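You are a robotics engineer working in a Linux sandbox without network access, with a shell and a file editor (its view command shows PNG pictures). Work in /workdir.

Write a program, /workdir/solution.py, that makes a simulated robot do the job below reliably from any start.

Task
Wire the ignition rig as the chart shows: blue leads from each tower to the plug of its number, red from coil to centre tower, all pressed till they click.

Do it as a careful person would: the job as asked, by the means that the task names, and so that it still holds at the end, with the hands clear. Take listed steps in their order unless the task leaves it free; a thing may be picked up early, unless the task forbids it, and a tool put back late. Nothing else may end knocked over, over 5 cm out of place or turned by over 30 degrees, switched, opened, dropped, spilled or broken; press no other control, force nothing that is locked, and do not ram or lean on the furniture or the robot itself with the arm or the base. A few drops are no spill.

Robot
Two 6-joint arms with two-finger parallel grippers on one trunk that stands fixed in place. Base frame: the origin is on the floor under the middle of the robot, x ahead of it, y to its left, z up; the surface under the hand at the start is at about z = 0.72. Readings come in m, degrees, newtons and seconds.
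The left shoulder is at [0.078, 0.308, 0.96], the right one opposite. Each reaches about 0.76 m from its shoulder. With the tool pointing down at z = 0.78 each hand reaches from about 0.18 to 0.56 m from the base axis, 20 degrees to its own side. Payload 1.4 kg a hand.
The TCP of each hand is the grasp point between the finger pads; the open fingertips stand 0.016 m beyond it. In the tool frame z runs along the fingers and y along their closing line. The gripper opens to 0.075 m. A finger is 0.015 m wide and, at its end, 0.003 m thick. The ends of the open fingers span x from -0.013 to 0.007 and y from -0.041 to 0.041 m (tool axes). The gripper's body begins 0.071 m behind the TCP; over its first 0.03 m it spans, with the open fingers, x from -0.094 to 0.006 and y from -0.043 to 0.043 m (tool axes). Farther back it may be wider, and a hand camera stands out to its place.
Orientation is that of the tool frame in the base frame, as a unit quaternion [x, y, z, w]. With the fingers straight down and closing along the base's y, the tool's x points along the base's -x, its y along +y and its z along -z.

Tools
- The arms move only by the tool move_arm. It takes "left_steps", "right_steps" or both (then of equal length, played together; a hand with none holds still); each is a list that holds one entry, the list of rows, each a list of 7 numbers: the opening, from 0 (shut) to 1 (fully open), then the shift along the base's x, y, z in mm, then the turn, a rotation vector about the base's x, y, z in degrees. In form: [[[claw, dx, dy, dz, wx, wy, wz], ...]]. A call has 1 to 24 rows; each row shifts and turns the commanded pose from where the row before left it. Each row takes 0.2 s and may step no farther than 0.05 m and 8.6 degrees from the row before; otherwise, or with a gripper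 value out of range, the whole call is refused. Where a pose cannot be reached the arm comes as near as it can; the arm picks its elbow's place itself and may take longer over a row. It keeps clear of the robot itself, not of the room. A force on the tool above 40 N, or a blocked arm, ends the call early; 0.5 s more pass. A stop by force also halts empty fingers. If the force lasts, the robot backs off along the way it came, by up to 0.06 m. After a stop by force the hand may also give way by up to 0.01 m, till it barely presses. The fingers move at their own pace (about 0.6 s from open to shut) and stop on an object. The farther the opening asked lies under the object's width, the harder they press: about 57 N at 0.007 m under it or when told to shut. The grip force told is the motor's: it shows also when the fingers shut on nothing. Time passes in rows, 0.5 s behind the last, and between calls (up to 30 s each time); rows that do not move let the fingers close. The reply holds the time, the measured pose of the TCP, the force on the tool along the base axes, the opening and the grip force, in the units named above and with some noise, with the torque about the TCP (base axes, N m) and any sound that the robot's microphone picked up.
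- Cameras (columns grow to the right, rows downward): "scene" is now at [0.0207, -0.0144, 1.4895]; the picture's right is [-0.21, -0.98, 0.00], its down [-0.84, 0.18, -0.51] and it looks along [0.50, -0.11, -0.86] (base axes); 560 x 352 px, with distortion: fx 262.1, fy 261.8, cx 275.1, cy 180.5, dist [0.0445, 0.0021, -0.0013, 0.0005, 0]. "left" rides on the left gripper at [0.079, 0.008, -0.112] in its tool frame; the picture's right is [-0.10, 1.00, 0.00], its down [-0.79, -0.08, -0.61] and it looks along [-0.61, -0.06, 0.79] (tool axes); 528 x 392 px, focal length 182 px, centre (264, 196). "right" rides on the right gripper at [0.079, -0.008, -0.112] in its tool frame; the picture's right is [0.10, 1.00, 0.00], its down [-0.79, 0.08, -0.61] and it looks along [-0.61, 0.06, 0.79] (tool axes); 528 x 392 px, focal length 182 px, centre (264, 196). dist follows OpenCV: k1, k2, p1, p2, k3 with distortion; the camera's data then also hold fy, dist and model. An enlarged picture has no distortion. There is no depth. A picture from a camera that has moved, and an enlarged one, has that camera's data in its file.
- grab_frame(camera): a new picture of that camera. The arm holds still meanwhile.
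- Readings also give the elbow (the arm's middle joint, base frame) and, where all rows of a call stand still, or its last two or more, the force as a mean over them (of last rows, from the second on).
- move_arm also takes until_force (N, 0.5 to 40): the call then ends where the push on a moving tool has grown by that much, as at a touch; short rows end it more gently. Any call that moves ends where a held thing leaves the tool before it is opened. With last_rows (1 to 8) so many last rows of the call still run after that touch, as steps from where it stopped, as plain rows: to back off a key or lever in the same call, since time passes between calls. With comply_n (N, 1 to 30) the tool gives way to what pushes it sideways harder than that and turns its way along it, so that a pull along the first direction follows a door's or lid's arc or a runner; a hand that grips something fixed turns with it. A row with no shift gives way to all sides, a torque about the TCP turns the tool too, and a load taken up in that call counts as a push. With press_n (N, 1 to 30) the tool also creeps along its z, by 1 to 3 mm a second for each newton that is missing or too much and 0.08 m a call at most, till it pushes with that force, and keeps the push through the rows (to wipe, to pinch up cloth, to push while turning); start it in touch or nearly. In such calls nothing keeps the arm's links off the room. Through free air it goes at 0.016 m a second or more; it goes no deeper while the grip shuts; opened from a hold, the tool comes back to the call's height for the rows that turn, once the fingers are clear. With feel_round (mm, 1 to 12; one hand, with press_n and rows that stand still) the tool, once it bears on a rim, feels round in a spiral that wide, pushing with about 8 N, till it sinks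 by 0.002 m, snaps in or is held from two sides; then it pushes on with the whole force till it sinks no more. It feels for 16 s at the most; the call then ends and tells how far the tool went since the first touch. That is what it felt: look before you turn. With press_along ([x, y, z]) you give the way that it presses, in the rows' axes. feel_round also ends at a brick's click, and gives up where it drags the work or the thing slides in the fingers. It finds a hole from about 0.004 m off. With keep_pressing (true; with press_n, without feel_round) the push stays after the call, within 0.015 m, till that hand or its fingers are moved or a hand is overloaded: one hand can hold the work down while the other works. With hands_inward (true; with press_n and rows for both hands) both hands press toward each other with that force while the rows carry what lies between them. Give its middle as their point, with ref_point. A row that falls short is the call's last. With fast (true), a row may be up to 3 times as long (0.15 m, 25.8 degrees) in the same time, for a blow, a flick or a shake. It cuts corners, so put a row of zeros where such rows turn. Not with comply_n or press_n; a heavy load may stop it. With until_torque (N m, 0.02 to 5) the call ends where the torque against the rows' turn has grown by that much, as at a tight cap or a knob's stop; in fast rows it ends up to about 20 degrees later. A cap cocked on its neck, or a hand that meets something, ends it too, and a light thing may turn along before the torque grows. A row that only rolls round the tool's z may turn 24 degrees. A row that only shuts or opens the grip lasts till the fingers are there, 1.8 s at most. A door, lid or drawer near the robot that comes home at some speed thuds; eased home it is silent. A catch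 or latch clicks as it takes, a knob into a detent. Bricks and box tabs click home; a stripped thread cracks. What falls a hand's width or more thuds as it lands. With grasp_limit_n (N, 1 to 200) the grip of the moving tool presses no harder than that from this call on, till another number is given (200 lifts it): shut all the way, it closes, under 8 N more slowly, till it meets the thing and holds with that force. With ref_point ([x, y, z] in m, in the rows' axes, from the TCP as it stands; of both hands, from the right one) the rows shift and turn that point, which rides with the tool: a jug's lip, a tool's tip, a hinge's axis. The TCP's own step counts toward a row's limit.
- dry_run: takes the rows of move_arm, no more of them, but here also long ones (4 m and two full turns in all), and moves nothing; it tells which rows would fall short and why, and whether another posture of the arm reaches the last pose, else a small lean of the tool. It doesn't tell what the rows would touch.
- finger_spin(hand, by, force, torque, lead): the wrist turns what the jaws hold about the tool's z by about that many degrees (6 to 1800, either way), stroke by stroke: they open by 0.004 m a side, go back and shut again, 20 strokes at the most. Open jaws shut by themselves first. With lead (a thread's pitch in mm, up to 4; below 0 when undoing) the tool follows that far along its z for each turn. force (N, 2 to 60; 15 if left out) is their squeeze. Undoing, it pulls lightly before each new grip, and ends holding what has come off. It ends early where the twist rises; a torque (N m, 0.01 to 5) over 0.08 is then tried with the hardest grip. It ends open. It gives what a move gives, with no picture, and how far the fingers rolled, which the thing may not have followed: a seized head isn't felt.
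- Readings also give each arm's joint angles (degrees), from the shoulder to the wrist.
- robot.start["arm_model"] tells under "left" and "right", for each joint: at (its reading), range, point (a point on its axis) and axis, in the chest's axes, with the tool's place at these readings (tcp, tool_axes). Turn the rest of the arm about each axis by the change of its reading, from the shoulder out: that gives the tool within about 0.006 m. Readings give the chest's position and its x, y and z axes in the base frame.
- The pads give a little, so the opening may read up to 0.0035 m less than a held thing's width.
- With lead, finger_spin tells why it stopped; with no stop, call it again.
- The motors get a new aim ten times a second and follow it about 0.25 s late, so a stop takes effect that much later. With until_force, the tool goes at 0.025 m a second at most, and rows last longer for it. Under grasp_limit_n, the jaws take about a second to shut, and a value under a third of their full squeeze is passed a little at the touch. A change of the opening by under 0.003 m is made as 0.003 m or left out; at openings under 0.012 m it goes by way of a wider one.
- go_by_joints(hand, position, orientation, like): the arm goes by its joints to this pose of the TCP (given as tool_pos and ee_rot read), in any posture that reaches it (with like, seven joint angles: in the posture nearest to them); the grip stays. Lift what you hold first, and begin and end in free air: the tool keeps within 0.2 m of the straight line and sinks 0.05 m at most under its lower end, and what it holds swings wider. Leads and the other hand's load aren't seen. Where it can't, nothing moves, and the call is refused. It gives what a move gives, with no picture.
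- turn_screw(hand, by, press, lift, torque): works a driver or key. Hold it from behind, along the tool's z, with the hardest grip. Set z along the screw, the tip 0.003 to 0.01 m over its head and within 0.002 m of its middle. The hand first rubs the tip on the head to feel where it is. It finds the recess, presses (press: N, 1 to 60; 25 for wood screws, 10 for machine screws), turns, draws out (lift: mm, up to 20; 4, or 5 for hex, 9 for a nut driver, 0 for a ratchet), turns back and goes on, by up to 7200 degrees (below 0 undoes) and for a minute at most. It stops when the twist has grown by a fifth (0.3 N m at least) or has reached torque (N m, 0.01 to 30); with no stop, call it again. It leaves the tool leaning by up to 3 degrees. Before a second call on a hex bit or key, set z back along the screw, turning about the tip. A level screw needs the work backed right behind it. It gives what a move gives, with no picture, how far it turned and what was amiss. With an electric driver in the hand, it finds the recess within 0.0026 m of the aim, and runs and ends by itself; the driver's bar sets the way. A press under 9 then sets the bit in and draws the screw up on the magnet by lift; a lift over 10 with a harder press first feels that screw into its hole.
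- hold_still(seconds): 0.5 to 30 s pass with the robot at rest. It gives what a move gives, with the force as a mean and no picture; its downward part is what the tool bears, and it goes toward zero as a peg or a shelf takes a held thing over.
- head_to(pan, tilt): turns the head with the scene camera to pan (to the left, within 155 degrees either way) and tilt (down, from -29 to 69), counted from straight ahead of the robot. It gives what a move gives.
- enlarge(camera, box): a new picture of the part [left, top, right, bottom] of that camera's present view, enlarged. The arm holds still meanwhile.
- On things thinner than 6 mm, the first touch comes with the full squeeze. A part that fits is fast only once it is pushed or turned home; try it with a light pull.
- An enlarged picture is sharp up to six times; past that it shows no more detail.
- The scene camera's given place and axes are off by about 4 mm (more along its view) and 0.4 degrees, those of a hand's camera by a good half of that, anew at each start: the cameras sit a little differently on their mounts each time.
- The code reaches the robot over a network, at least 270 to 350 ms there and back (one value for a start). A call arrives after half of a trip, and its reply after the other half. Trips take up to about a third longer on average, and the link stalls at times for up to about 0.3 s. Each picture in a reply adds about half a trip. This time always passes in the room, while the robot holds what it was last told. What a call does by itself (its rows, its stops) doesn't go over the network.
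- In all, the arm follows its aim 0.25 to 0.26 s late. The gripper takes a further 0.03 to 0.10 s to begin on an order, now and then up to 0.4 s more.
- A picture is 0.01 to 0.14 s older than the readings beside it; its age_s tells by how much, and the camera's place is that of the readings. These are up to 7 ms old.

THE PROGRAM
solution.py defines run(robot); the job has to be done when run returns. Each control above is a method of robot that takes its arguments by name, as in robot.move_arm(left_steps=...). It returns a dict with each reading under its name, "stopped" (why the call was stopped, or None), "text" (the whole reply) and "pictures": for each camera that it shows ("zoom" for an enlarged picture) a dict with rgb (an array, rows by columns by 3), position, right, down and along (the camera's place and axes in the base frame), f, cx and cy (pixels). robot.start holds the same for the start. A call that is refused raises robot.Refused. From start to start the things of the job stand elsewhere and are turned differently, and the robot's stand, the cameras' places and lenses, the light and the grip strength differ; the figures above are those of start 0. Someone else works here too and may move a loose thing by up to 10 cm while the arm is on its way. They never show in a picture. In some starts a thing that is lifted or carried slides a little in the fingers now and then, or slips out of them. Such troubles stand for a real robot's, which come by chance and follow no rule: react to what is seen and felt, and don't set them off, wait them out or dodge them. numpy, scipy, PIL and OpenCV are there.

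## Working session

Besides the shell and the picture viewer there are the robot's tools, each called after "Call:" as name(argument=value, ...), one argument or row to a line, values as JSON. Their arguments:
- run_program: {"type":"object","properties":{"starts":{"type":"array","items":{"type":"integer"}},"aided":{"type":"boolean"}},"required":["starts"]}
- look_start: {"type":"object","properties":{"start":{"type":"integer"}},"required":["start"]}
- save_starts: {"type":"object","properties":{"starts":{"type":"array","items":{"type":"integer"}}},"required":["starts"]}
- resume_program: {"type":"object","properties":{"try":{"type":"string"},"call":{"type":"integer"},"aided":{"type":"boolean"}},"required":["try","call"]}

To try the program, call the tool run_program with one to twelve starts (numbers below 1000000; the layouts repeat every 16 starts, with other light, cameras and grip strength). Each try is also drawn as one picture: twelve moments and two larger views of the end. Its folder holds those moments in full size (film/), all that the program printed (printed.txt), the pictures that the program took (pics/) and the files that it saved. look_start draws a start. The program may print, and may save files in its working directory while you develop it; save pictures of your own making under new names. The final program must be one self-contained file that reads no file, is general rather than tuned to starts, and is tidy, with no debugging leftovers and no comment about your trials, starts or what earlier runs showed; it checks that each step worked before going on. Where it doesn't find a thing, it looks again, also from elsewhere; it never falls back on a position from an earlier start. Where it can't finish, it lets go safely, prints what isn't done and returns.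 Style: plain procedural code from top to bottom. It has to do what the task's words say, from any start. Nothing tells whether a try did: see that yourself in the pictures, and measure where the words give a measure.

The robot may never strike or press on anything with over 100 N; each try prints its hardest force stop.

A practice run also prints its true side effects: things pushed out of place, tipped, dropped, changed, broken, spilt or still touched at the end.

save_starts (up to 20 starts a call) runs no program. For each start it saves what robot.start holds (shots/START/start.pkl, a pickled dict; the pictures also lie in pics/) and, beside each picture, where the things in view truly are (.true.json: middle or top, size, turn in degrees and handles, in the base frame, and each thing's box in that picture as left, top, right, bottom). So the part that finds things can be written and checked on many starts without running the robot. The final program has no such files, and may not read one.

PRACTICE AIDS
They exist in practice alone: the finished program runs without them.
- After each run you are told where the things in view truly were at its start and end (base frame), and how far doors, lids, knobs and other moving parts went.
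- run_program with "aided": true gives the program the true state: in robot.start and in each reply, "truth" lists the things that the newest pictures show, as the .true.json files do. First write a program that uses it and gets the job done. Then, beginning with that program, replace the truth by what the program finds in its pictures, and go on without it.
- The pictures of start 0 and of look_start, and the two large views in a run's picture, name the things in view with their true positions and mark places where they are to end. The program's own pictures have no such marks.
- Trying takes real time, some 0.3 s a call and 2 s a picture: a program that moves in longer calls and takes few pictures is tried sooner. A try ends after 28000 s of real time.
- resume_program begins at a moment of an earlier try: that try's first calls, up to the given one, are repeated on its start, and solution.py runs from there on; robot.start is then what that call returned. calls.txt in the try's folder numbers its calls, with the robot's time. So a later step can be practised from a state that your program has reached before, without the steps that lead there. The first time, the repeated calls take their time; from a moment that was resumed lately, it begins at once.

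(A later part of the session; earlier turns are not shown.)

```bash
cd /workdir; cat src/p8_air.py
```

```text
# ---------------------------------------------------------------- taking the boots of a hanging lead

TAKE_OPENING = 0.04
PINCH_OPENING = 0.03
STAND_OFF = 0.07
HANG = CABLE_LENGTH + 0.02


def hang_line(holder, q):
    """Top and bottom of the space in which a lead may hang from a hand."""
    top = forward(holder, q)[..., :3, 3]
    return top, top - HANG * UP


def hanging(holder):
    """The gaps that a lead hanging from a hand needs on a way."""
    def gaps(q):
        top, bottom = hang_line(holder, q[holder])
        return (np.minimum(bench_distance(bottom), trunk_distance(bottom)) - 0.04,
                sight_gap(top - 0.03 * UP, bottom, *body_balls(holder, q[holder])) - 0.075,
                sight_gap(top, bottom, *arm_balls(OTHER[holder], q[OTHER[holder]], FULL_OPENING)) - 0.09)
    return gaps


def well_inside(points):
    """The nearest places that are far enough from the table's edges and the chart for a lead to fall there."""
    return carry(rig_pose(), np.clip(to_rig(points), [0.0, -0.17, 0], [0.11, 0.25, 9]))


def off_table(points):
    return norm(points - well_inside(points))


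def hoist(hand):
    """Draw a held lead up until it hangs free. Gives False, and puts it back, where it is caught on something."""
    rest(OTHER[hand])
    mishaps, start = S.pops + S.stops, tool(hand)[:3, 3]
    care = {"until_force": min(20 + 6 * len(S.missed), 39)} if S.plugged or on_rig(start) else {}
    draw_to(hand, well_inside(np.r_[start[:2], 1.1]), 0.07, **care)
    if S.pops + S.stops == mishaps:
        return True
    S.missed.append(start)
    retrace()
    return False


def holding_cost(hand, T, q):
    """How poor a place and posture are for holding a lead up."""
    return 10 * off_table(T[:, :3, 3]) + 15 * np.maximum(0.2 - np.minimum(joint_room(hand, q), np.nan_to_num(q[:, 2]) - 0.35), 0)


def holding_places(hand, count, y, spread):
    """Random places between the arms at which to hold a lead up, some of them high, and what their height costs."""
    higher = 0.22 * S.random.random(count) ** 2.5
    places = [0.43, y, 1.24 if hand in S.held else 1.19] + S.random.normal(size=(count, 3)) * spread + np.outer(higher, UP)
    return places, 3 * higher


def holding_poses(hand, count):
    """Random poses in which a hand holds a lead up between the arms and leaves room for the other hand."""
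    s = SIDE[hand]
    yaw, pitch = s * S.random.uniform(-1.7, 0.2, count), S.random.uniform(-0.2, 1.0, count)
    R = turn(2, yaw) @ turn(1, np.pi / 2 + pitch) @ turn(2, S.random.uniform(-2.0, 2.0, count))
    places, cost = holding_places(hand, count, 0.03 * s, [0.05, 0.06, 0.02])
    T = pose(R, places)
    q = joints_for(hand, T)
    cost = cost + holding_cost(hand, T, q) + 12 * np.maximum((1.27 if hand in S.held else 1.2) - T[:, 2, 3], 0)
    if hand in S.held:  # a cable that leaves the tail upward may fall across the gripper
        cost = cost + 4 * np.maximum(-(T @ S.held[hand])[:, 2, 0] - 0.2, 0) + 2 * np.maximum(0.25 - pitch, 0)
    else:
        cost = cost + 3 * np.maximum(np.abs(R[:, 2, 0]) - 0.15, 0) + 0.5 * np.abs(yaw + 1.1 * s) + np.abs(pitch - 0.35)
    return T[cost < 3], q[cost < 3], cost[cost < 3]


def carry_to(hand, q, needs):
    """Bring a hand with its lead to the joint angles q; the free hand first makes room if it has to."""
    if arms_gap(hand, q, 0.01, joints(OTHER[hand]), opening(OTHER[hand])) < 0.04:
        say('make room')
        travel({OTHER[hand]: S.rest[OTHER[hand]]}, extra=hanging(hand))
    return travel({hand: q}, 0.12, needs)


def present(hand, lower_side=None):
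    """Hold a lead up, with the given direction of the tool pointing down as far as it can, or else in any new way."""
    T, q, cost = holding_poses(hand, 6000)
    cost = cost + 40 * np.maximum(0.06 - arms_gap(hand, q, 0.01, joints(OTHER[hand]), opening(OTHER[hand])), 0)
    if lower_side is None:
        cost = cost + 1.5 * np.cos(norm(rotvec(T[:, :3, :3] @ tool(hand)[:3, :3].T))) + 0.5 * S.random.normal(size=6) @ q.T
    else:
        cost = cost + 2 * T[:, 2, :3] @ lower_side + 0.5 * np.abs(q[:, 4] - np.pi / 2)
    return len(q) and carry_to(hand, q[cost.argmin()], hanging(hand))


def views_of_lead(holder, middle):
    """Pictures of a hanging lead from the free hand's camera, at places far apart, and from the scene camera."""
    hand = OTHER[holder]
    S.claw[hand] = FULL_OPENING
    ends = middle + 0.13 * np.vstack([np.eye(3), -np.eye(3)])
    usual = viewing_poses(hand, middle, 0.34, 0.44, (-0.3, 0.5), 14000)
    options = np.vstack([usual, viewing_poses(hand, middle, 0.27, 0.44, (-0.5, 0.75), 25000)])
    room = sight_gap(middle + 0.05 * UP, middle - 0.15 * UP, *arm_balls(hand, options, FULL_OPENING))
    eyes = (forward(hand, options) @ mount(hand))[:, :3, 3]
    cost = (0.4 * (sight_gap(eyes, middle, *arm_balls(holder, joints(holder), 0.01)) < 0.03) + 0.12 * (np.arange(len(options)) >= len(usual))
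            + 3 * np.maximum(0.34 - norm(eyes - middle), 0) + 4 * np.maximum(0.15 - room, 0) + 9 * (room < 0.11))
    sides = unit(eyes - middle)
    visited, views = [unit(camera_now("scene")[:3, 3] - middle)], []
    for _ in range(6 * bool(len(options))):
        novelty = np.min([norm(sides - side) for side in visited], 0).clip(max=0.8)
        k = (novelty - 0.1 * norm(options - joints(hand)) - cost - 9 * (novelty < 0.2)).argmax()
        if len(views) == 3 or novelty[k] < 0.2 or room[k] < 0.11:
            break
        visited.append(sides[k])
        if travel({hand: options[k]}, extra=hanging(holder)):
            views.append(look(hand, ends, 0.04))
    return views[::-1] + [look("scene", ends, 0.04)]


def own_length(views, colour, line, known):
    """How much of a line at least two pictures show as cable, apart from points that are known already."""
    seen = sum((sample(colours(view)[colour], project(view, line)) > 0.3)
               & (norm(project(view, line)[:, None] - project(view, known)).min(1) > 0.008 * view.scale) for view in views)
    return STEP * np.sum(seen >= 2)


def attached(lines, points):
    """Those of the lines that touch the points or, by way of each other, hang on them."""
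    joined = []
    for _ in range(3):
        known = cKDTree(np.vstack([points] + joined))
        joined = [line for line in lines if len(line) and known.query(line)[0].min() < 0.03]
    return joined


def air_around(top, lowest):
    """A test for points that are in the free air about a hand."""
    def around(points):
        near = (norm(points[..., :2] - top[:2]) < 0.22) & (points[..., 2] < top[2] + 0.12) & (points[..., 2] > lowest)
        near[near] = bench_distance(points[near]) > 0.025
        return near
    return around


def scan_lead(holder, colour, middle):
    """Look at the lead that hangs about a place. Gives its free boots, points all over it, and whether other leads hang on it."""
    top = tool(holder)[:3, 3]
    held = tool(holder) @ S.held[holder] if holder in S.held else None
    views, around = views_of_lead(holder, middle), air_around(top, 0.87)
    keep('air', views, holder, colour)
    if len(views) < 3:
        return [], top[None], False

    def free(points):
        return around(points) & (True if held is None else norm(points - carry(held, PIN_MIDDLE)) > 0.025)

    boots = [boot for boot in find_boots(views, colour, free) if held is None or norm(boot.pose[:3, 3] - held[:3, 3]) > 0.035]
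    lines = [boot.line[around(boot.line)] for boot in boots]
    lines += attached([line[around(line)] for line in trace_cables(views, colour, around)], np.vstack([top] + lines))
    lengths = [own_length(views, colour, line, np.vstack([top] + lines[:k])) for k, line in enumerate(lines)]
    lines = [line for k, line in enumerate(lines) if k < len(boots) or lengths[k] > 0.4 * STEP * len(line)]
    other_colour = "red" if colour == "blue" else "blue"
    tangled = (len(boots) > (2 if held is None else 1) or sum(lengths) > 1.5 * CABLE_LENGTH
               or any(norm(boot.pose[:3, 3] - top) > CABLE_LENGTH + (0.01 if held is None else 0.07) for boot in boots)
               or any(len(boot.line) > 16 for boot in find_boots(views, other_colour, free)))
    if held is not None:
        tangled |= any(norm(boot.line - carry(held, TAIL_END)).min() + norm(np.diff(boot.line[::5], axis=0)).sum() > CABLE_LENGTH + 0.08
                       for boot in boots)
    say('scan', [(round(b.share, 2), 6 * len(b.line) - 6) for b in boots], [int(1000 * l) for l in lengths if l], 'tangled' * int(tangled))
    pins = [carry(boot.pose, np.outer([-0.3, 0.3, 1], PIN_TIP)) for boot in boots]
    return [boot.pose for boot in boots], np.vstack([top] + lines + pins), tangled


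def lead_gap(hand, q, points):
    """Gap between an arm with its fingers ready and points of a lead, for each of several cases."""
    centres, radii = arm_balls(hand, q, TAKE_OPENING)
    square = dot(centres, centres)[:, :, None] + dot(points, points)[:, None] - 2 * centres @ np.swapaxes(points, 1, 2)
    return (np.sqrt(np.maximum(square, 0)) - radii[:, None]).min((1, 2))


def hanging_twist(B):
    """The heading at which a cable would end up that leaves a boot's tail and bends straight down."""
    tail = -B[..., :3, 0]
    axis = np.cross(tail, -UP)
    pin = (rotation(unit(axis) * np.arccos(-tail[..., 2:].clip(-1, 1))) @ B[..., :3, 2:3])[..., 0]
    return np.arctan2(pin[..., 1], pin[..., 0])


def holder_moves(holder):
    """Ways to move the holding hand: joint angles, how the lead would move, the cost, and whether that is a guess."""
    T, count = tool(holder), 4000
    yaws = S.random.uniform(-2.2, 2.2, count)
    places, cost = holding_places(holder, count, 0.0, [0.06, 0.09, 0.03])
    level = pose(turn(2, yaws) @ T[:3, :3], places)
    q = joints_for(holder, level)
    cost = cost + holding_cost(holder, level, q) + 0.1 * np.abs(yaws)
    usable = np.flatnonzero(cost < 3)[:550]
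    tilted, tilted_q, tilted_cost = (part[:400] for part in holding_poses(holder, count))
    moves = tilted @ inverse(T)
    if holder in S.held:
        twist = hanging_twist(tilted @ S.held[holder]) - hanging_twist(T @ S.held[holder])
        root = carry(S.held[holder], [-0.07, 0, 0])
        moves = pose(turn(2, twist), carry(tilted, root)) @ pose(np.eye(3), -carry(T, root))
    return (np.vstack([q[usable], tilted_q]), np.vstack([level[usable] @ inverse(T), moves]),
            np.r_[cost[usable], 0.5 * tilted_cost + 1.6 + 1.5 * (1 - moves[:, 2, 2])],
            np.arange(len(usable) + len(moves)) >= len(usable))


def snag_costs(takes, points):
    """For each pose of the tool, how much of a lead lies where the fingers pass as they come in and shut."""
    x, y, z = np.moveaxis(carry(inverse(takes), points), -1, 0)
    within = np.minimum(0.021 - z, np.minimum(0.011 - x, x + 0.012 + 0.65 * (0.016 - z)))
    aside = 7 * np.clip((np.abs(y) - 0.005) / 0.008, 0, 1)
    threaded = 12 * np.clip(-(z + 0.004) / 0.008, 0, 1) * np.clip((x + 0.022) / 0.02, 0, 1)
    return (np.clip(within / 0.006, 0, 1) * np.maximum(aside, threaded) * (np.abs(y) < TAKE_OPENING / 2 + 0.015)).max(1)


def cheapest(cost, count, jitter):
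    """Indices of so many of the low costs, picked a little at random."""
    return np.unravel_index(np.argsort(cost + S.random.uniform(0, jitter, cost.shape), None)[:count], cost.shape)


def choose_take(holder, boots, points, grip_cost, guess_cost):
    """The cheapest way for the free hand to get one of the boots, with a move of the holding hand."""
    hand = OTHER[holder]
    q, moves, move_cost, guessed = holder_moves(holder)
    move_cost, best = move_cost + guess_cost * guessed, SimpleNamespace(cost=np.inf, guessed=False)
    for B in boots:
        takes = moves[:, None] @ B @ GRIPS
        near, far = joints_for(hand, takes), joints_for(hand, backed(takes, STAND_OFF))
        room = np.minimum(np.minimum(joint_room(hand, near), joint_room(hand, far) + 0.08), np.nan_to_num(near[..., 2]) - 0.4)
        behind = -carry(inverse(B @ GRIPS), points.mean(0))[:, 2]
        cost = (move_cost[:, None] + grip_cost + snag_costs(B @ GRIPS, points)
                + 30 * np.maximum(0.3 - room, 0) ** 2 + 99 * (room < 0.1)
                + 25 * np.maximum((0.97 if holder in S.held else 1.11) - takes[..., 2, 3], 0) + 10 * off_table(takes[..., :3, 3])
                + (20 * np.maximum(behind - 0.02, 0) + 3 * np.maximum(takes[..., 2, 2] - 0.3, 0)) * (holder not in S.held))
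        m, g = cheapest(cost, 1200, 3.0)
        cost, others = cost[m, g], carry(moves[m], points[norm(points - carry(B, GRIP_POINT)) > 0.035])
        for postures in np.nan_to_num([near[m, g], far[m, g]]):
            gap = np.minimum(arms_gap(hand, postures, TAKE_OPENING, q[m], 0.01), room_gaps(hand, postures, TAKE_OPENING).min(1))
            cost = cost + 60 * np.maximum(0.04 - gap, 0) + 99 * (gap < 0.018) + 100 * np.maximum(0.018 - lead_gap(hand, postures, others), 0)
        k = cost.argmin()
        if cost[k] < best.cost:
            best = SimpleNamespace(cost=cost[k], boot=B, index=g[k], guessed=guessed[m[k]],
                                   goals={holder: q[m[k]], hand: far[m[k], g[k]]})
    return best


def refit_boot(views, colour, start, spread, trust):
    """Fit a boot from a start and, if little of its outline is found, from starts rolled about its pin and its tail."""
    found, shares, _ = fit_boot(views, colour, start, spread, trust)
    if shares[0] < 0.7:
        for twist in ([0, 0, 0.6], [0, 0, -0.6], [0.35, 0, 0], [-0.35, 0, 0]):
            other, other_shares, _ = fit_boot(views, colour, found @ pose(rotation(twist), np.zeros(3)), spread, trust)
            if other_shares.sum() > shares.sum() + 0.08:
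                found, shares = other, other_shares
    return found, shares


def follow_boot(hand, colour, B, doubt):
    """Look at a hanging boot that should be near the pose B until it is found at rest. Gives its pose or None."""
    still = False
    for _ in range(5):
        views = boot_views(hand, B, 0.012 + 2 * doubt)
        spread = np.r_[[doubt] * 3, [0.06 + 10 * doubt] * 3]
        tries = S.random.normal(size=(4000, 6)) * spread
        start = likely_boots(views, colour, B @ pose(rotation(tries[:, 3:]), tries[:, :3]), 1)[0] if doubt > 0.004 else B
        found, shares = refit_boot(views, colour, start, np.minimum(spread, [0.003] * 3 + [0.15] * 3), 1.5 * spread)
        keep('hand', views, found); d = inverse(B) @ found
        say('   follow', shares.round(2), (d[:3, 3] * 1000).round(1), np.degrees(rotvec(d[:3, :3])).round())
        if shares.max() > 0.4 and shares[0] > 0.2:
            moved = norm(carry(found, GRIP_POINT) - carry(B, GRIP_POINT))
            if moved < 0.002 or (still and moved < 0.004):
                return found
            B, doubt, still = found, np.clip(moved / 2, 0.003, 0.008), True
        else:
            doubt = min(1.5 * doubt, 0.015)
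    return None


def holds_boot(hand):
    return 0.0072 < opening(hand) < 0.0135


def holds_firmly(hand):
    """Whether the fingers have a boot's tail, and not just its thin end, about which it would pivot."""
    return holds_boot(hand) and opening(hand) > 0.009


def measure_grip(hand, colour, doubt):
    """Find anew how the boot sits in the fingers. Gives whether the pictures showed it there."""
    views = boot_views(hand, tool(hand) @ S.held[hand], 0.012)
    spread = np.array([doubt, doubt, doubt, 0.2, 0.12, 0.08])
    found, shares, _ = fit_boot(views, colour, tool(hand) @ S.held[hand], spread, spread, GRIP_POINT)
    keep('hand', views, found); d = inverse(tool(hand) @ S.held[hand]) @ found
    say('   grip', hand, shares.round(2), ((carry(d, GRIP_POINT) - GRIP_POINT) * 1000).round(1), np.degrees(rotvec(d[:3, :3])).round())
    if shares[0] > 0.35:
        S.held[hand] = inverse(tool(hand)) @ found
    return shares[0] > 0.35


def let_go(hand, width, distance=0.05):
    """Open the fingers and draw them back."""
    S.held.pop(hand, None)
    set_grip(hand, width)
    T = tool(hand)
    for way in (backed(T, distance), shifted(backed(T, distance / 2), distance / 2 * UP), backed(T, distance / 2)):
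        if joint_room(hand, joints_for(hand, way)) > 0:
            return not glide({hand: way}, 0.08)
    return False


def close_in(hand, colour, B, grip, doubt):
    """Bring the fingers round a boot in the air, looking again on the way, and shut them. Gives the boot's pose or None."""
    for distance in (0.03, 0.0):
        B = follow_boot(hand, colour, B, doubt)
        if B is None or glide({hand: backed(B @ grip, distance)}, 0.06):
            return None
        settle(hand, backed(B @ grip, distance), tolerance=0.002 if distance else 0.001)
        doubt = 0.003
    set_grip(hand, 0.0)
    say('closed', opening(hand))
    return B


def shifted_grip(hand, grip):
    """The grip moved along the tail, away from the barrel or the cable that the fingers have shut on."""
    return shifted(grip, [-0.003, 0, 0]) if opening(hand) > 0.01 else backed(shifted(grip, [0.002, 0, 0]), -0.002)


def close_by(hand, T):
    """Whether a pose is so near that the fingers can go straight there."""
    return norm(T[:3, 3] - tool(hand)[:3, 3]) < 0.035


def shut_again(hand, colour, B, grip):
    """Open the fingers that stand round a boot, look at it anew and shut them at the grip. Gives the boot's pose."""
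    set_grip(hand, PINCH_OPENING)
    found = follow_boot(hand, colour, B, 0.004)
    if found is not None and close_by(hand, found @ grip):
        B = found
    say('   again', found is not None, ((B @ grip - tool(hand))[:3, 3] * 1000).round(1))
    glide({hand: B @ grip}, 0.04)
    settle(hand, B @ grip)
    set_grip(hand, 0.0)
    say('closed', opening(hand))
    return B


def shut_on_tail(hand, colour, B, grip):
    """Shut the fingers that stand round a boot's tail on it, up to three times. Gives the boot's pose."""
    for _ in range(3):
        B = shut_again(hand, colour, B, grip)
        if holds_firmly(hand):
            break
        grip = shifted_grip(hand, grip)
    return B


def confirm_grip(hand, colour, B, doubt):
    """Note a boot as held. Gives whether the opening and the pictures bear that out."""
    S.held[hand] = inverse(tool(hand)) @ B
    return holds_boot(hand) and measure_grip(hand, colour, doubt)


def hand_over(giver):
    """Bring the cable down in front of the hand that has its boot, so that it cannot fall across that hand, and let go of it."""
    taker, now, count = OTHER[giver], joints(giver), 1000
    T = tool(taker)
    span = max(norm(tool(giver)[:3, 3] - T[:3, 3]), 0.07)
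    places = T[:3, 3] + min(span, 0.1) * unit(T[:3, 2] + S.random.normal(0, 0.6, (count, 3)))
    q = reach_for(giver, now + S.random.normal(0, 0.3, (count, 6)) * [0, 0, 0, 1, 1, 1], places)
    top, bottom = hang_line(giver, q)
    gap = np.minimum(arms_gap(giver, q, TAKE_OPENING, joints(taker), 0.01), room_gaps(giver, q, TAKE_OPENING).min(1))
    cost = (25 * np.maximum(0.14 - sight_gap(top, bottom, *body_balls(taker, joints(taker))), 0) + 15 * np.maximum(top[:, 2] - T[2, 3], 0)
            + 25 * np.maximum(0.08 - sight_gap(top - 0.03 * UP, bottom, *body_balls(giver, q)), 0) + 0.7 * norm(q - now) + 100 * norm(top - places)
            + 100 * np.maximum(0.035 - gap, 0) + 20 * np.maximum(0.12 - np.minimum(joint_room(giver, q), q[:, 2] - 0.35), 0) + 10 * off_table(top))
    travel({giver: q[cost.argmin()]}, 0.08, lambda q: [3 * (span + 0.003 - norm(forward(giver, q[giver])[:, :3, 3] - T[:3, 3]))], 0.01)
    say('hand over', 'cost %.1f' % cost.min(), carry(inverse(T), tool(giver)[:3, 3]).round(2), (tool(giver) - T)[2, 3].round(2))
    rest_of_lead = carry(inverse(T), tool(giver)[:3, 3] - 0.05 * UP)
    let_go(giver, TAKE_OPENING, STAND_OFF)
    for most_lack in (0.005, 0.02):
        away = travel({giver: S.rest[giver]}, extra=hanging(taker), most_lack=most_lack)
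        if present(taker, unit(unit(rest_of_lead) - S.held[taker][:3, 0])) and away:
            break


def lies_in_the_way(names, held_lead):
    """Whether a loose cable lies between two sockets, where a lead would trap it. Its places are noted."""
    course = np.linspace(*map(socket_place, names), 12) - 0.02 * UP
    view = look("scene", course, 0.09)
    loose = []
    for colour in COLOURS:
        places, doubtful = unexplained_cable(view, colour, np.vstack([S.strands, held_lead]))
        loose.append(places[~doubtful | (cKDTree(S.seen_before).query(places)[0] > 0.018)])
    pixels = project(view, np.vstack(loose))
    apart = norm(pixels[:, None] - project(view, course)) / view.scale
    near = apart.min(1) < 0.04
    length = STEP * len(np.unique(np.floor(pixels[near] / view.scale / STEP), axis=0))
    keep('way', view, pixels, near); say('in the way', round(length, 3))
    S.in_the_way = course[apart.argmin(1)[near & (length > 0.09)]]
    return length > 0.09


def take_boot(holder, plan):
    """Get the free hand a boot of the lead that hangs from the holder. Gives what went wrong, or None."""
    hand = OTHER[holder]
    grip_cost, missed, drop = grip_costs(plan, hand), 0.0, 0.19 if holder in S.held else 0.08
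    for attempt in range(8):
        if not (holds_boot(holder) if holder in S.held else holds_cable(holder)):
            return "lost"
        root = carry(tool(holder) @ S.held[holder], [-0.07, 0, 0]) if holder in S.held else tool(holder)[:3, 3]
        boots, points, tangled = scan_lead(holder, plan.colour, root - drop * UP)
        if tangled:
            boots, points, tangled = scan_lead(holder, plan.colour, (points.min(0) + points.max(0)) / 2)
        drop = np.clip(0.72 * (points[0, 2] - points[:, 2].min()), 0.16 if holder in S.held else 0.07, 0.22)
        if tangled:
            S.tangles += 1
            return "tangled"
        if plan.clearings < 2 and len(open_jobs()) > 1 and lies_in_the_way(plan.names, points):
            plan.clearings += 1
            return "in the way"
        take = choose_take(holder, boots, points, grip_cost + missed, 0.7 * attempt)
        say('take cost %.1f' % take.cost, *([take.guessed, np.degrees([LEANS[take.index], TILTS[take.index]]).round()] if take.cost < 99 else []))
        if take.cost > 4.5 + 1.5 * take.guessed + (0.9 + 0.4 * take.guessed) * attempt + 2 * plan.given_up:
            present(holder)
            continue
        if take.guessed:
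            carry_to(holder, take.goals[holder], hanging(holder))
            continue
        B, carried = inverse(tool(holder)) @ take.boot, carry(inverse(tool(holder)), points)
        S.claw[hand] = TAKE_OPENING
        if not travel(take.goals, 0.12, lambda q: [lead_gap(hand, q[hand], carry(forward(holder, q[holder]), carried)) - 0.04]):
            continue
        wait(1.5)
        B = close_in(hand, plan.colour, tool(holder) @ B, GRIPS[take.index], 0.008)
        if B is not None and opening(hand) > 0.004 and not holds_firmly(hand):
            B = shut_on_tail(hand, plan.colour, B, shifted_grip(hand, GRIPS[take.index]))
        if B is not None and confirm_grip(hand, plan.colour, B, 0.002):
            say('plan cost %.1f' % heading_costs(plan).min())
            if holder not in S.held:
                hand_over(holder)
            return None
        missed = missed + 1.2 * np.exp(-((LEANS - LEANS[take.index]) / 0.35) ** 2)
        let_go(hand, TAKE_OPENING, STAND_OFF)
        retrace()
    plan.given_up += 1
    return "no grip"


def clings(hand):
    """Whether a cable may cling to a hand that should be empty, as far as pictures from several sides tell."""
    top = tool(hand)[:3, 3]
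    views, around = views_of_lead(hand, top - 0.05 * UP), air_around(top, 0.98)
    keep('cling', views, hand)
    lengths = [own_length(views, colour, line[around(line)], top[None]) for colour in COLOURS for line in trace_cables(views, colour, around)]
    say('clings', len(views), np.round(lengths, 2))
    return len(views) < 3 or max(lengths, default=0) > 0.07


def come_away(hand):
    """Let go of a lead for good. Before the hand rests, it is held up over the table and turned till nothing clings to it."""
    say('come away', hand)
    let_go(hand, FULL_OPENING if room_gaps(hand, joints(hand), FULL_OPENING).min() > 0.005 else TAKE_OPENING)
    S.claw[hand] = FULL_OPENING
    for lower_side in ([0, 0, 2], [2, 0, 1], None, None, [2, 0, 2], None):
        if tool(hand)[2, 3] > 1.15 or hoist(hand):
            present(hand, lower_side)
            if not clings(hand):
                break
    rest(OTHER[hand], hand)


def give_up(hand):
    """Let go of a boot; the other hand may still hold the lead."""
    if OTHER[hand] in S.held:
        let_go(hand, TAKE_OPENING, STAND_OFF)
    else:
        come_away(hand)


def over_cables(hand, q):
    """Gap between an arm and the space over the rig that plugged cables may fill."""
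    centres, radii = arm_balls(hand, q, TAKE_OPENING)
    x, y, z = np.moveaxis(to_rig(centres), -1, 0)
    return (box_distance(np.abs(x - 0.01) - 0.15, np.abs(y) - 0.15, z - (0.89 if S.plugged else 0.0)) - radii).min(-1)


def trailing_ways(hand, count):
    """Random ways to trail a lead out beside the rig, away from the table's edge: three postures, the place and the cost of each."""
    right = S.random.random(count) < 0.4
    y = np.where(right, S.random.uniform(-0.205, -0.185, count), S.random.uniform(0.215, 0.25, count))
    middle = carry(rig_pose(), np.c_[S.random.normal(0.06, 0.01, count), y, TABLE_Z + S.random.uniform(0.04, 0.08, count)])
    way = rig_pose()[:3, 0] + np.outer(0.15 * right, rig_pose()[:3, 1])
    T = frame(S.random.normal(0, 0.45, (count, 3)) - UP, S.random.normal(size=(count, 3)), middle)
    first, last = 0.09 - 0.12 * S.random.random((count, 1)) ** 3, -0.08 + 0.08 * S.random.random((count, 1)) ** 2
    q = np.array([joints_for(hand, shifted(T, along * way + height * UP))
                  for along, height in ((first, 0.27), (0.3 * first + 0.7 * last, 0.15), (last, 0.0))])
    cost = 4 * right + 10 * middle[:, 2] + 0.3 * norm(q[0] - joints(hand)) - 10 * (first - last)[:, 0]
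    if hand in S.held:  # the cable should leave the tail toward where it trails
        cost = cost + 1.2 * dot((T @ S.held[hand])[:, :3, 0], unit(way - 0.4 * UP))
    index = np.flatnonzero(np.minimum(joint_room(hand, q), np.nan_to_num(q[..., 2]) - 0.35).min(0) > 0.05)[:1500]
    return q[:, index], middle[index], cost[index]


def lay_down(hand):
    """Lay the hanging lead on the table, where the fewest cables are, and let go of it."""
    rest(OTHER[hand])
    (high, halfway, low), middle, cost = trailing_ways(hand, 30000)
    if len(cost):
        gap = np.min([room_gaps(hand, low, FULL_OPENING).min(1) + 0.008, strand_gap(hand, low, TAKE_OPENING), over_cables(hand, low) + 0.01], 0)
        apart = (to_rig(np.vstack([S.loose, S.strands]))[:, :2] - to_rig(middle)[:, None, :2]) / [0.15, 0.05]
        crowd = np.exp(-dot(apart, apart)).sum(1)
        cost = cost + 150 * np.maximum(0.03 - gap, 0) + 2 * crowd / (crowd.max() + 10)
        for k, most_lack in zip(np.argsort(cost)[::5], (0.006, 0.008, 0.012, 0.02)):
            say('lay down', hand, to_rig(middle[k]).round(2), crowd[k].round(), crowd.max().round(), gap[k].round(3), len(cost))
            draw_to(hand, np.r_[forward(hand, high[k])[:2, 3], tool(hand)[2, 3]], 0.1)
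            if travel({hand: high[k]}, 0.1, lambda q: ()) and all(travel({hand: q[k]}, 0.07, lambda q: (), most_lack) for q in (halfway, low)):
                break
    come_away(hand)
```

```bash
cd /workdir; cat src/p3_move.py; cat src/p9_tail.py
```

```text
# ---------------------------------------------------------------- moving

USUAL_REST = np.radians([-40.0, -20.0, 100.0, 60.0, 90.0, 0.0])


def take_readings(reply):
    S.last = reply
    S.read = {hand: pose(Rotation.from_quat(reply[hand + "_ee_rot"]).as_matrix(), reply[hand + "_tool_pos"]) for hand in SIDE}


def call(name, **arguments):
    reply = getattr(S.robot, name)(**arguments)
    if "time_s" in reply:
        take_readings(reply)
    S.clicks += "snap" in str(reply.get("heard"))
    S.pops += "pop" in str(reply.get("heard"))
    return reply


def read_pose(hand):
    return S.read[hand]


def joints(hand):
    """The true joint angles of an arm."""
    q = read_joints(hand, read_pose(hand))
    return q + joint_error(hand, gravity_load(hand, q), S.calibration)


def tool(hand):
    """The true pose of a hand's tool."""
    return forward(hand, joints(hand))


def opening(hand):
    return S.last[hand + "_opening"]


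def as_read(hand, q):
    """The tool's pose as the robot reads it at the true joint angles q."""
    return forward(hand, q - joint_error(hand, gravity_load(hand, q - S.calibration[OFFSETS[hand]]), S.calibration))


def reachable(hand, poses):
    """True poses as the robot reads them, up to the first that is out of reach."""
    path = as_read(hand, joints_for(hand, poses))
    return path[np.cumsum(np.isnan(path).any((1, 2))) == 0]


def play(paths, origin=None, **options):
    """Send each hand through its list of poses (as read), one to a row. Gives the reason for a stop, or None.

    The rows start from the measured pose, or from origin where the robot is known to aim elsewhere.
    """
    length = max(len(path) for path in paths.values())
    steps = {}
    for hand, path in paths.items():
        poses = np.array([read_pose(hand) if origin is None else origin] + list(path) + [path[-1]] * (length - len(path)))
        shifts = np.diff(poses[:, :3, 3], axis=0) * 1000
        turns = np.degrees(rotvec(poses[1:, :3, :3] @ np.swapaxes(poses[:-1, :3, :3], -1, -2)))
        claw = np.full((length, 1), np.clip(S.claw[hand] / FULL_OPENING, 0, 1))
        steps[hand + "_steps"] = np.hstack([claw, shifts, turns])
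    parts = 1 + np.max([np.maximum(norm(rows[:, 1:4]) / 45, norm(rows[:, 4:]) / 8) for rows in steps.values()], 0).astype(int)
    for key, rows in steps.items():
        steps[key] = np.repeat(np.c_[rows[:, 0], rows[:, 1:] / parts[:, None]], parts, 0).round(4).tolist()
    for first in range(0, parts.sum(), 24):
        reply = call("move_arm", **{key: [rows[first:first + 24]] for key, rows in steps.items()}, **options)
        if reply["stopped"]:
            return reply["stopped"]
    return None


def stay(hand, rows=1, **options):
    return play({hand: [read_pose(hand)] * rows}, **options)


def wait(seconds):
    call("hold_still", seconds=max(0.5, seconds))


def set_grip(hand, width, **options):
    S.claw[hand] = width
    stay(hand, **options)


def eased(count):
    """Fractions of a way for so many rows, slow at both ends."""
    t = np.arange(1, count + 1) / count
    return 0.4 * t + 0.6 * t * t * (3 - 2 * t)


def between(A, B, fractions):
    """Poses on the straight way from A to B."""
    t = np.asarray(fractions)[:, None]
    return pose(rotation(t * rotvec(B[:3, :3] @ A[:3, :3].T)) @ A[:3, :3], A[:3, 3] + t * (B[:3, 3] - A[:3, 3]))


def glide(goals, speed=0.1, **options):
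    """Move the tools in straight lines to true poses."""
    ways = {hand: (read_pose(hand), as_read(hand, joints_for(hand, T))) for hand, T in goals.items()}
    if any(np.isnan(B).any() for _, B in ways.values()):
        return "out of reach"
    count = max(max(norm(B[:3, 3] - A[:3, 3]) / (0.2 * speed), norm(rotvec(B[:3, :3] @ A[:3, :3].T)) / min(0.1, 1.2 * speed))
                for A, B in ways.values())
    return play({hand: between(A, B, eased(int(count) + 1)) for hand, (A, B) in ways.items()}, **options)


def settle(hand, T, point=np.zeros(3), tolerance=0.001, tries=4):
    """Correct the aim until a point of the tool has come to rest where the true pose T has it."""
    goal = as_read(hand, joints_for(hand, T))
    if np.isnan(goal).any():
        return False
    for attempt in range(tries + 1):
        now = read_pose(hand)
        shift, twist = carry(goal, point) - carry(now, point), rotvec(goal[:3, :3] @ now[:3, :3].T)
        if norm(shift) < tolerance and norm(twist) < 0.035:
            return True
        if attempt == tries or norm(shift) > 0.03 or norm(twist) > 0.25:
            return False
        R = rotation(0.5 * twist) @ now[:3, :3]
        if play({hand: [pose(R, carry(now, point) + 0.7 * shift - R @ point)]}):
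            return False


def reach_for(hand, q, places, point=np.zeros(3)):
    """The joint angles q with shoulder and elbow changed so that a point of the tool comes to the places."""
    q = q.copy()
    for _ in range(4):
        p = carry(forward(hand, q[:, None] + 1e-4 * np.eye(4, 6) * [1, 1, 1, 0, 0, 0]), point)
        J = (p[:, :3] - p[:, 3:]) / 1e-4
        q[:, :3] += np.linalg.solve(J @ np.swapaxes(J, 1, 2) + 1e-4 * np.eye(3), J @ (places - p[:, 3])[..., None])[..., 0]
    return q


def way_points(way, step, straight):
    """Configurations of both arms (rows of 2 x 6 angles) on a way through the given ones."""
    pieces = [np.linspace(a, b, int(np.abs(b - a).max() / step) + 2) for a, b in zip(way, way[1:])]
    for piece in pieces if straight else []:
        for k, hand in enumerate(SIDE):
            piece[:, k] = reach_for(hand, piece[:, k], np.linspace(*forward(hand, piece[[0, -1], k])[:, :3, 3], len(piece)))
    return np.concatenate([pieces[0][:1]] + [piece[1:] for piece in pieces])


def strand_gap(hand, q, width):
    """Gap between an arm and the cables that are already plugged."""
    if not len(S.strands):
        return np.ones(q.shape[:-1])
    centres, radii = arm_balls(hand, q, width)
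    return (cKDTree(S.strands).query(centres, distance_upper_bound=0.12)[0].clip(max=1) - radii).min(-1)


def way_lack(way, moving, extra):
    """How much room a way of both arms lacks, beyond what its two ends lack."""
    q = way_points(way, 0.07, extra is not None)
    width = {hand: max(opening(hand), S.claw[hand]) for hand in SIDE}
    gaps = [2.2 * (arms_gap("left", q[:, 0], width["left"], q[:, 1], width["right"]) - 0.03)]
    for k, hand in enumerate(SIDE):
        if hand in moving:
            gaps.append(room_gaps(hand, q[:, k], width[hand]).min(-1) - 0.035)
            gaps.append(strand_gap(hand, q[:, k], width[hand]) - 0.02)
            gaps.append(0.4 * np.minimum(joint_room(hand, q[:, k]), q[:, k, 2] - 0.3) - 0.012)
    if extra:
        gaps += list(extra(dict(zip(SIDE, (q[:, 0], q[:, 1])))))
    gaps, gone = np.array(gaps), np.r_[0, np.cumsum(np.abs(np.diff(q, axis=0)).max((1, 2)))]
    allowed = np.minimum(0, np.minimum(gaps[:, :1] + 0.05 * gone, gaps[:, -1:] + 0.05 * (gone[-1] - gone)))
    lack = np.maximum(allowed - gaps - 0.004, 0)
    return lack.max() + lack.sum(0).mean()


def find_way(start, end, moving, extra):
    """The least lack of room on a way from start to end, and the configurations of both arms on that way."""
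    free = np.array([[hand in moving] for hand in SIDE])
    best = trial = (way_lack([start, end], moving, extra), [start, end])
    for attempt in range(600):
        if best[0] <= 0.00002 * max(attempt - 50, 0):
            break
        phase = attempt % 150
        if phase < 35 or len(trial[1]) == 2:
            spread = 0.1 + 0.014 * min(phase, 35)
            vias = [start + (t + S.random.normal(0, spread / 3, (2, 1))) * (end - start) - [0, spread, spread / 2, 0, 0, 0]
                    + S.random.normal(0, spread, (2, 6)) for t in ((0.5,) if attempt < 14 else (0.25, 0.75))]
        else:
            vias = [q + S.random.normal(0, S.random.uniform(0.05, 0.35), (2, 6)) * (S.random.random((2, 6)) < 0.4) for q in trial[1][1:-1]]
        way = [start] + [np.where(free, np.clip(q, JOINT_LOW + 0.1, JOINT_HIGH - 0.1), start) for q in vias] + [end]
        lack = way_lack(way, moving, extra)
        if lack < trial[0] or phase == 0:
            trial = (lack, way)
        best = min(best, trial, key=lambda found: found[0])
    for _ in range(25 * (len(best[1]) > 2)):  # shorten the detour
        way = np.array(best[1])
        way[1:-1] += S.random.uniform(0, 0.3, (1, 2, 6)) * (np.linspace(start, end, len(way)) - way)[1:-1]
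        best = min((way_lack(way, moving, extra), way), best, key=lambda found: found[0])
    say('   way', attempt, round(best[0], 3)) if attempt > 60 else 0
    return best


def travel(goals, speed=0.2, extra=None, most_lack=0.02, **options):
    """Move to true joint angles on a way that keeps clear of things, and back again if something bars it.

    With a load, extra(q) gives its gaps, and the TCPs go in straight pieces.
    """
    start = np.array([joints(hand) for hand in SIDE])
    end = np.array([goals.get(hand, start[k]) for k, hand in enumerate(SIDE)])
    before, after = (arms_gap("left", left, S.claw["left"], right, S.claw["right"]) for left, right in (start, end))
    lack, way = find_way(start, end, goals, extra) if after >= min(before, 0.003) else (np.inf, None)
    say('   goal refused', before, after) if way is None else 0
    if lack > most_lack:
        S.trail = (np.array([start, start]), list(goals))
        return False
    S.trail = (way_points(way, 0.005, extra is not None), list(goals))
    if run_along(*S.trail, min(speed, 0.07) if lack > 0.004 else speed, **options):
        return all(norm(joints(hand) - q) < 0.3 for hand, q in goals.items())
    S.stops += 1
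    retrace()
    return False


def run_along(q, hands, speed, **options):
    """Move the hands through densely spaced configurations. Gives whether they got to the end."""
    poses = {hand: as_read(hand, q[:, k]) for k, hand in enumerate(SIDE) if hand in hands}
    cost = np.max([np.maximum(norm(np.diff(T[:, :3, 3], axis=0)) / (0.2 * min(speed, 0.17)),
                              norm(rotvec(T[1:, :3, :3] @ np.swapaxes(T[:-1, :3, :3], -1, -2))) / min(0.1, 0.8 * speed))
                   for T in poses.values()], 0)
    cost = np.r_[0, np.cumsum(cost)]
    rows = np.minimum(np.searchsorted(cost, eased(int(cost[-1]) + 2) * cost[-1] - 1e-9), len(q) - 1)
    return not play({hand: T[rows] for hand, T in poses.items()}, **options)


def retrace():
    """Go back along the last way, which frees whatever was caught on it."""
    q, hands = S.trail
    reached = norm(q - [joints(hand) for hand in SIDE]).sum(1).argmin()
    say('retrace', reached, len(q))
    return run_along(q[max(reached, 1)::-1], hands, 0.1)


def draw_to(hand, goal, speed, **options):
    """Bring a hand to about a place, as straight as the arm allows."""
    now = joints(hand)
    q = now + S.random.normal(0, 0.4, (300, 6)) * [0, 0, 0, 1, 0.5, 0.5] - (goal - tool(hand)[:3, 3])[2] * np.array([0, 1.2, 0.3, 0, 0, 0])
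    q = reach_for(hand, q, goal + S.random.normal(0, 0.025, (300, 3)))
    cost = (10 * norm(forward(hand, q)[:, :3, 3] - goal) + 0.3 * norm(q - now)
            + 20 * np.maximum(0.15 - np.minimum(joint_room(hand, q), q[:, 2] - 0.35), 0)
            + 50 * np.maximum(0.04 - room_gaps(hand, q, 0.0).min(-1), 0))
    return travel({hand: q[cost.argmin()]}, speed, lambda q: (), **options)


def choose_rests():
    """For each arm a high posture that leaves the scene camera a free view of the bench."""
    bench = carry(rig_pose(), [[x, y, 0.73] for x in (-0.14, 0.05, 0.3) for y in np.arange(-0.33, 0.4, 0.06)])
    for hand in SIDE:
        q = np.clip(USUAL_REST + S.random.normal(0, 0.3, (400, 6)) * [1.3, 0.6, 1, 1, 0.5, 0], JOINT_LOW + 0.15, JOINT_HIGH - 0.15)
        q = q[(room_gaps(hand, q, FULL_OPENING).min(-1) > 0.045) & (q[:, 1] > -0.65)]
        centres, radii = arm_balls(hand, q, FULL_OPENING)
        gap = sight_gap(camera_now("scene")[:3, 3], bench, centres[:, None], radii).min(-1)
        S.rest[hand] = q[(np.minimum(gap, 0.02) - 0.02 * norm(q - USUAL_REST)).argmax()]


def rest(*hands):
    """Bring hands to their rests; one that finds no way there first rises as far as it can."""
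    for hand in hands:
        for most_lack in (0.012, 0.02, 0.03):
            if norm(joints(hand) - S.rest[hand]) < 0.1 or travel({hand: S.rest[hand]}, most_lack=most_lack):
                break
            say('no rest', hand, most_lack)
            draw_to(hand, tool(hand)[:3, 3] + 0.12 * UP, 0.07)


def begin(robot):
    S.robot = robot
    take_readings(robot.start)
    S.random = np.random.default_rng(0)
    S.calibration = np.zeros(len(CALIBRATION_SPREAD))
    S.calibration[0] = 0.5
    S.covariance = np.diag(CALIBRATION_SPREAD ** 2)
    S.claw = {hand: FULL_OPENING for hand in SIDE}
    S.rest = {hand: USUAL_REST for hand in SIDE}
    S.hand_view = make_view("left", robot.start["pictures"]["left"])
    S.chart = (0.23, 0.0, 0.0, 0.3)
    S.plugged, S.roots, S.proud = {}, {}, {}
    S.held, S.plans = {}, {}
    S.clicks = S.pops = S.stops = S.tangles = 0
    S.missed, S.unclicked = [], set()
    S.strands = S.loose = S.seen_before = S.in_the_way = np.zeros((0, 3))


# ---------------------------------------------------------------- turning or drawing out a boot that is in its socket

SWIVELS = np.radians([-80, -60, -40, 40, 60, 80])
COVERING = 0.0115  # a cable that passes a socket so narrowly lies over it
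CROWDING = 0.045  # and one within this distance may be in the fingers' way


def arc_costs(costs, start, change):
    """For each grip, the highest of the costs on the way from a heading of the tail through a change of it."""
    return costs[:, off_heading(start + change / 2) < abs(change) / 2 + 0.09].max(1)


def go_to_tail(hands, name, B, change):
    """Bring one of the hands near the tail of a boot that is in a socket. Gives that hand and its grip, or None."""
    costs = {}
    for hand in hands:
        costs[hand] = arc_costs(seating_costs(hand, name, GRIPS), tail_heading(B), change) + S.random.uniform(0, 0.7, len(GRIPS))
        for distance in (0.0, 0.04) if OTHER[hand] in S.held else ():
            q = np.nan_to_num(joints_for(hand, backed(B @ GRIPS, distance)))
            costs[hand] += 80 * np.maximum(0.035 - arms_gap(hand, q, RELEASE_OPENING, joints(OTHER[hand]), 0.01), 0)
    hand = min(hands, key=lambda hand: costs[hand].min())
    grip, S.claw[hand] = GRIPS[costs[hand].argmin()], RELEASE_OPENING
    if OTHER[hand] not in S.held:
        rest(OTHER[hand])
    return (hand, grip) if costs[hand].min() < 50 and travel({hand: joints_for(hand, backed(B @ grip, 0.04))}) else None


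def take_tail(hands, name, B, change=0.0):
    """Grip a boot that is in a socket by its tail, which may have swung round. Gives the hand that holds it, or None."""
    colour = colour_at(name)
    for attempt in range(3):
        hand, grip = go_to_tail(hands, name, B, change) or (None, None)
        if hand is None:
            continue
        views = boot_views(hand, B, 0.025)
        seen = likely_boots(views, colour, B @ pose(turn(2, HEADINGS), np.zeros(3)), 1)[0]
        swung, B = norm(rotvec(seen[:3, :3] @ B[:3, :3].T)), seen
        keep('hand', views, B); say('   swung %.0f' % np.degrees(swung))
        if swung > 0.4 and attempt < 2:
            continue
        for distance in (0.025, 0.012, 0.0):
            spread = np.array([0.003, 0.003, 0.002, 0.02, 0.02, 0.15])
            B = fit_boot(boot_views(hand, B, 0.018), colour, B, spread, spread)[0]
            glide({hand: backed(B @ grip, distance)}, 0.04)
            settle(hand, backed(B @ grip, distance), tolerance=0.0015)
        set_grip(hand, 0.0)
        say('closed', opening(hand))
        if holds_boot(hand):
            S.held[hand] = inverse(tool(hand)) @ B
            return hand
        let_go(hand, RELEASE_OPENING)
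    return None


def draw_out(hands, name, B):
    """Take a boot out of a socket. Gives whether it came."""
    for _ in range(2):
        hand, pops = take_tail(hands, name, B), S.pops
        if hand and pull_out(hand, name):
            S.pops = max(pops, S.pops - 1)
            measure_grip(hand, colour_at(name), 0.002)
            return True
        if hand:
            let_go(hand, RELEASE_OPENING)
    return False


def unplug(name):
    """Take a seated boot out again."""
    B = S.plugged.pop(name)
    if not draw_out(list(SIDE), name, B):
        S.plugged[name] = B


def passing(line, place):
    """How narrowly a cable passes over a place; where it lies lower or much higher, it counts as farther off."""
    apart = denser(line) - place
    height = apart[:, 2]
    return (norm(apart[:, :2]) + np.maximum(np.maximum(0.15 * height, -2 * height), height - 0.025)).min()


def choose_swivel(lines, covered, margin):
    """Which boot to turn, and by what angle, so that its cable keeps a margin from the covered sockets. Gives None where none will do."""
    free = [socket_place(name) for name in SOCKETS if name not in S.plugged]
    best = (1.5, None)
    for name, line in lines.items():
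        if min(passing(line, socket_place(other)) for other in covered) > margin:
            continue
        B, arm = S.plugged.pop(name), line - socket_place(name)
        tail = tail_costs(name)
        costs = np.vstack([seating_costs(hand, name, GRIPS) for hand in SIDE]) + tail - tail[off_heading(tail_heading(B)).argmin()]
        S.plugged[name] = B
        along = np.maximum(1 - STEP * np.arange(len(line))[:, None] / CABLE_LENGTH, 0) ** 2
        nearness = [sum(np.exp(-(passing(line + along * (arm @ turn(2, -change) - arm), place) / max(margin, 0.02)) ** 2)
                        for place in free) for change in np.r_[0, SWIVELS]]
        for change, near in zip(SWIVELS, nearness[1:]):
            cost = (4 * (near - nearness[0]) + 0.2 * arc_costs(costs, tail_heading(B), change).min() + 0.3 * abs(change)
                    + S.random.uniform(0, 0.5))
            say('   swivel?', name, np.degrees(change).round(), 'near %.2f -> %.2f cost %.1f' % (nearness[0], near, cost))
            best = min(best, (cost, (name, change)), key=lambda option: option[0])
    return best[1]


def swivel(name, change):
    """Turn a seated boot in its socket."""
    B = S.plugged.pop(name)
    hand = take_tail(list(SIDE), name, B, change)
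    if hand:
        now = tool(hand) @ S.held[hand]
        turns = turn(2, change * eased(int(abs(change) / 0.05)))
        path = reachable(hand, pose(turns @ now[:3, :3], now[:3, 3] - 0.001 * UP) @ inverse(S.held[hand]))
        if len(path):
            play({hand: path}, until_torque=0.8)
        B = seated(name, tail_heading(tool(hand) @ S.held[hand]))
        say('SWIVEL', name, hand, np.degrees([tail_heading(now), change, tail_heading(B)]).round(), F(hand).round(), S.last[hand + '_torque'], opening(hand))
        let_go(hand, RELEASE_OPENING)
    S.plugged[name] = B


def drag_aside(views, name):
    """Pinch the cable that lies over a socket and draw it off to one side. Gives whether that could be done."""
    place = socket_place(name)

    def near(points):
        return (norm(points[..., :2] - place[:2]) < 0.06) & (np.abs(points[..., 2] - place[2]) < 0.04)

    found = [(colour, line) for colour in {colour_at(plugged) for plugged in S.plugged} for line in trace_cables(views, colour, near)]
    colour, line = min(found, key=lambda cable: passing(cable[1], place), default=(None, None))
    say('drag', name, [(c[0], len(l), round(passing(l, place), 3)) for c, l in found])
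    if line is None or passing(line, place) > 1.3 * COVERING:
        return False
    apart = norm(line - place)
    cost, hand, T = best_pinch(line, [other for _, other in found if other is not line], 60 * apart + 99 * (apart > 0.055))
    keep('drag', views, found, T)
    if cost > 50:
        return False
    k = np.clip(apart.argmin(), 2, len(line) - 3)
    across = unit(np.cross(line[k + 2] - line[k - 2], UP))
    aside = np.outer([-0.055, -0.045, -0.035, -0.025, 0.025, 0.035, 0.045, 0.055], across)
    shifts = (aside[:, None] + np.outer([-0.015, -0.005, 0.005, 0.015], UP)).reshape(-1, 3)
    moved = line + shifts[:, None] * np.exp(-(norm(line - T[:3, 3]) / 0.07) ** 2)[:, None]
    free = np.array([socket_place(other) for other in SOCKETS if other not in S.plugged])
    q, awkward = posture_costs(hand, shifted(T, shifts))
    costs = (awkward + 600 * np.maximum(0.004 - room_gaps(hand, q, PICK_OPENING).min(1), 0) + 30 * shifts[:, 2]
             + 3 * np.exp(-(norm(moved[:, :, None, :2] - free[:, :2]).min(1) / 0.025) ** 2).sum(1)
             + S.random.uniform(0, 1.0) * np.sign(shifts @ across) * S.random.choice([-1, 1]))
    shift = shifts[costs.argmin()]
    say('   drag', hand, 'cost %.1f %.1f' % (cost, costs.min()), ((T[:3, 3] - place) * 1000).round(), (shift * 1000).round())
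    if not pinch_cable(SimpleNamespace(hand=hand, pose=T, colour=colour, lift=0.01, cables=np.vstack([l for c, l in found if c == colour]))):
        return False
    T = tool(hand)
    if not glide({hand: shifted(T, shift * [1, 1, 0] + max(shift[2] - 0.005, 0) * UP)}, 0.04, until_force=18):
        glide({hand: shifted(T, shift - 0.01 * UP)}, 0.04, until_force=15)
    say('   dragged', ((tool(hand) - T)[:3, 3] * 1000).round(), opening(hand))
    let_go(hand, PICK_OPENING)
    return True
```

```bash
cd /workdir; grep -n "def arm_balls" -A42 src/*.py | cut -d- -f3- | head -90; grep -n "def arms_gap" -A14 src/p*.py | cut -d- -f3-; cat src/p6_pick.py | sed -n '/^def fetch/,$p'
```

```text
src/p1_head.py:218:def arm_balls(hand, q, opening):
    """Centres and radii of balls that wrap hand and arm; the fingers come first."""
    T, shoulder, elbow, wrist, motor = arm_chain(hand, q)
    balls = hand_balls(opening)
    links = [motor, wrist] + [elbow + t * (wrist - elbow) for t in (0.75, 0.5, 0.25, 0.0)]
    links += [shoulder + t * (elbow - shoulder) for t in (0.7, 0.4)]
    centres = np.concatenate([carry(T, balls[:, :3]), np.stack(links, -2)], -2)
    return centres, np.r_[balls[:, 3], 0.042, 0.048, 0.045, 0.045, 0.05, 0.06, 0.05, 0.05]


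def body_balls(hand, q):
    """The balls of an arm without those of its fingers."""
    centres, radii = arm_balls(hand, q, 0.0)
    return centres[..., 2 * len(FINGER_BALLS):, :], radii[2 * len(FINGER_BALLS):]


def box_distance(dx, dy, dz):
    outside = np.sqrt(np.maximum(dx, 0) ** 2 + np.maximum(dy, 0) ** 2 + np.maximum(dz, 0) ** 2)
    return outside + np.minimum(np.maximum(np.maximum(dx, dy), dz), 0)


def bench_distance(points):
    """Signed distance from base-frame points to the bench and all that stands on it."""
    x, y, z = np.moveaxis(to_rig(points).astype(np.float32), -1, 0)
    d = np.full(x.shape, 1.0, np.float32)
    for x0, x1, y0, y1, top in BOXES.astype(np.float32):
        d = np.minimum(d, box_distance(np.maximum(x0 - x, x - x1), np.maximum(y0 - y, y - y1), z - top))
    near = (np.abs(x - 0.02) < 0.22) & (np.abs(y) < 0.22) & (z < 0.96)
    xn, yn, zn = x[near][:, None], y[near][:, None], z[near][:, None]
    posts = np.vstack([CYLINDERS] + [np.r_[SOCKETS[name][:2], 0.009, SOCKETS[name][2] + 0.025] for name in S.plugged])
    radial = np.hypot(xn - posts[:, 0], yn - posts[:, 1]) - posts[:, 2]
    d[near] = np.minimum(d[near], box_distance(radial, -1.0, zn - posts[:, 3]).min(-1))
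    cx, cy, yaw, half = S.chart
    ahead = (x - cx) * np.cos(yaw) + (y - cy) * np.sin(yaw)
    aside = (y - cy) * np.cos(yaw) - (x - cx) * np.sin(yaw)
    front = (z - TABLE_Z) * np.sin(CHART_LEAN) - ahead * np.cos(CHART_LEAN)
    return np.minimum(d, box_distance(front, np.abs(aside) - half, z - TABLE_Z - CHART_HEIGHT))


def trunk_distance(points):
    """Signed distance to the plate that carries the arms and to the camera's mast."""
    x, y, z = np.moveaxis(points, -1, 0)
    plate = box_distance(np.abs(x - 0.035) - 0.12, np.abs(y) - 0.41, np.abs(z - 0.86) - 0.04)
src/p1_head.py:274:def arms_gap(hand, q, opening, other_q, other_opening, leeway=0.0):
    """Smallest gap between the two arms, both where they are and where the robot reads them to be.

    Where the fingers are meant to meet, their tips count as thinner by the leeway.
    """
    gaps = []
    for part in (0, 1):
        a, ra = arm_balls(hand, q - part * S.calibration[OFFSETS[hand]], opening)
        b, rb = arm_balls(OTHER[hand], other_q - part * S.calibration[OFFSETS[OTHER[hand]]], other_opening)
        for radii in (ra, rb):
            radii[:2 * len(FINGER_BALLS)] -= leeway * (1 + 2 * part) * np.tile(1 + FINGER_BALLS[:, 2] / 0.08, 2)
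        square = dot(a, a)[..., :, None] + dot(b, b)[..., None, :] - 2 * a @ np.swapaxes(b, -1, -2)
        gaps.append((np.sqrt(np.maximum(square, 0)) - ra[:, None] - rb).min((-1, -2)))
    return np.minimum(*gaps)

def fetch(colour_costs, side):
    """Pick up the loose lead that is easiest to get; the longer the search, the worse a one will do. Gives the pick, or None."""
    searched, options = [], []
    for good_enough in (3.3, 8, 9, 14, 20, 50, 50, 50):
        searched.append(patch_to_search(colour_costs, side, searched))
        options += options_around(searched[-1], colour_costs)
        pick = min(options, key=lambda option: option.cost, default=None)
        if pick and pick.cost < good_enough:
            say('pick', pick.hand, pick.colour, round(pick.cost, 1), to_rig(pick.pose[:3, 3]).round(2))
            if pinch_cable(pick):
                S.in_the_way = np.zeros((0, 3))
                S.loose = S.loose[cKDTree(pick.line[:, :2]).query(S.loose[:, :2])[0] > 0.012]
                return pick
            say('pick missed')
            searched, options = searched[:-2], []
    return None
```

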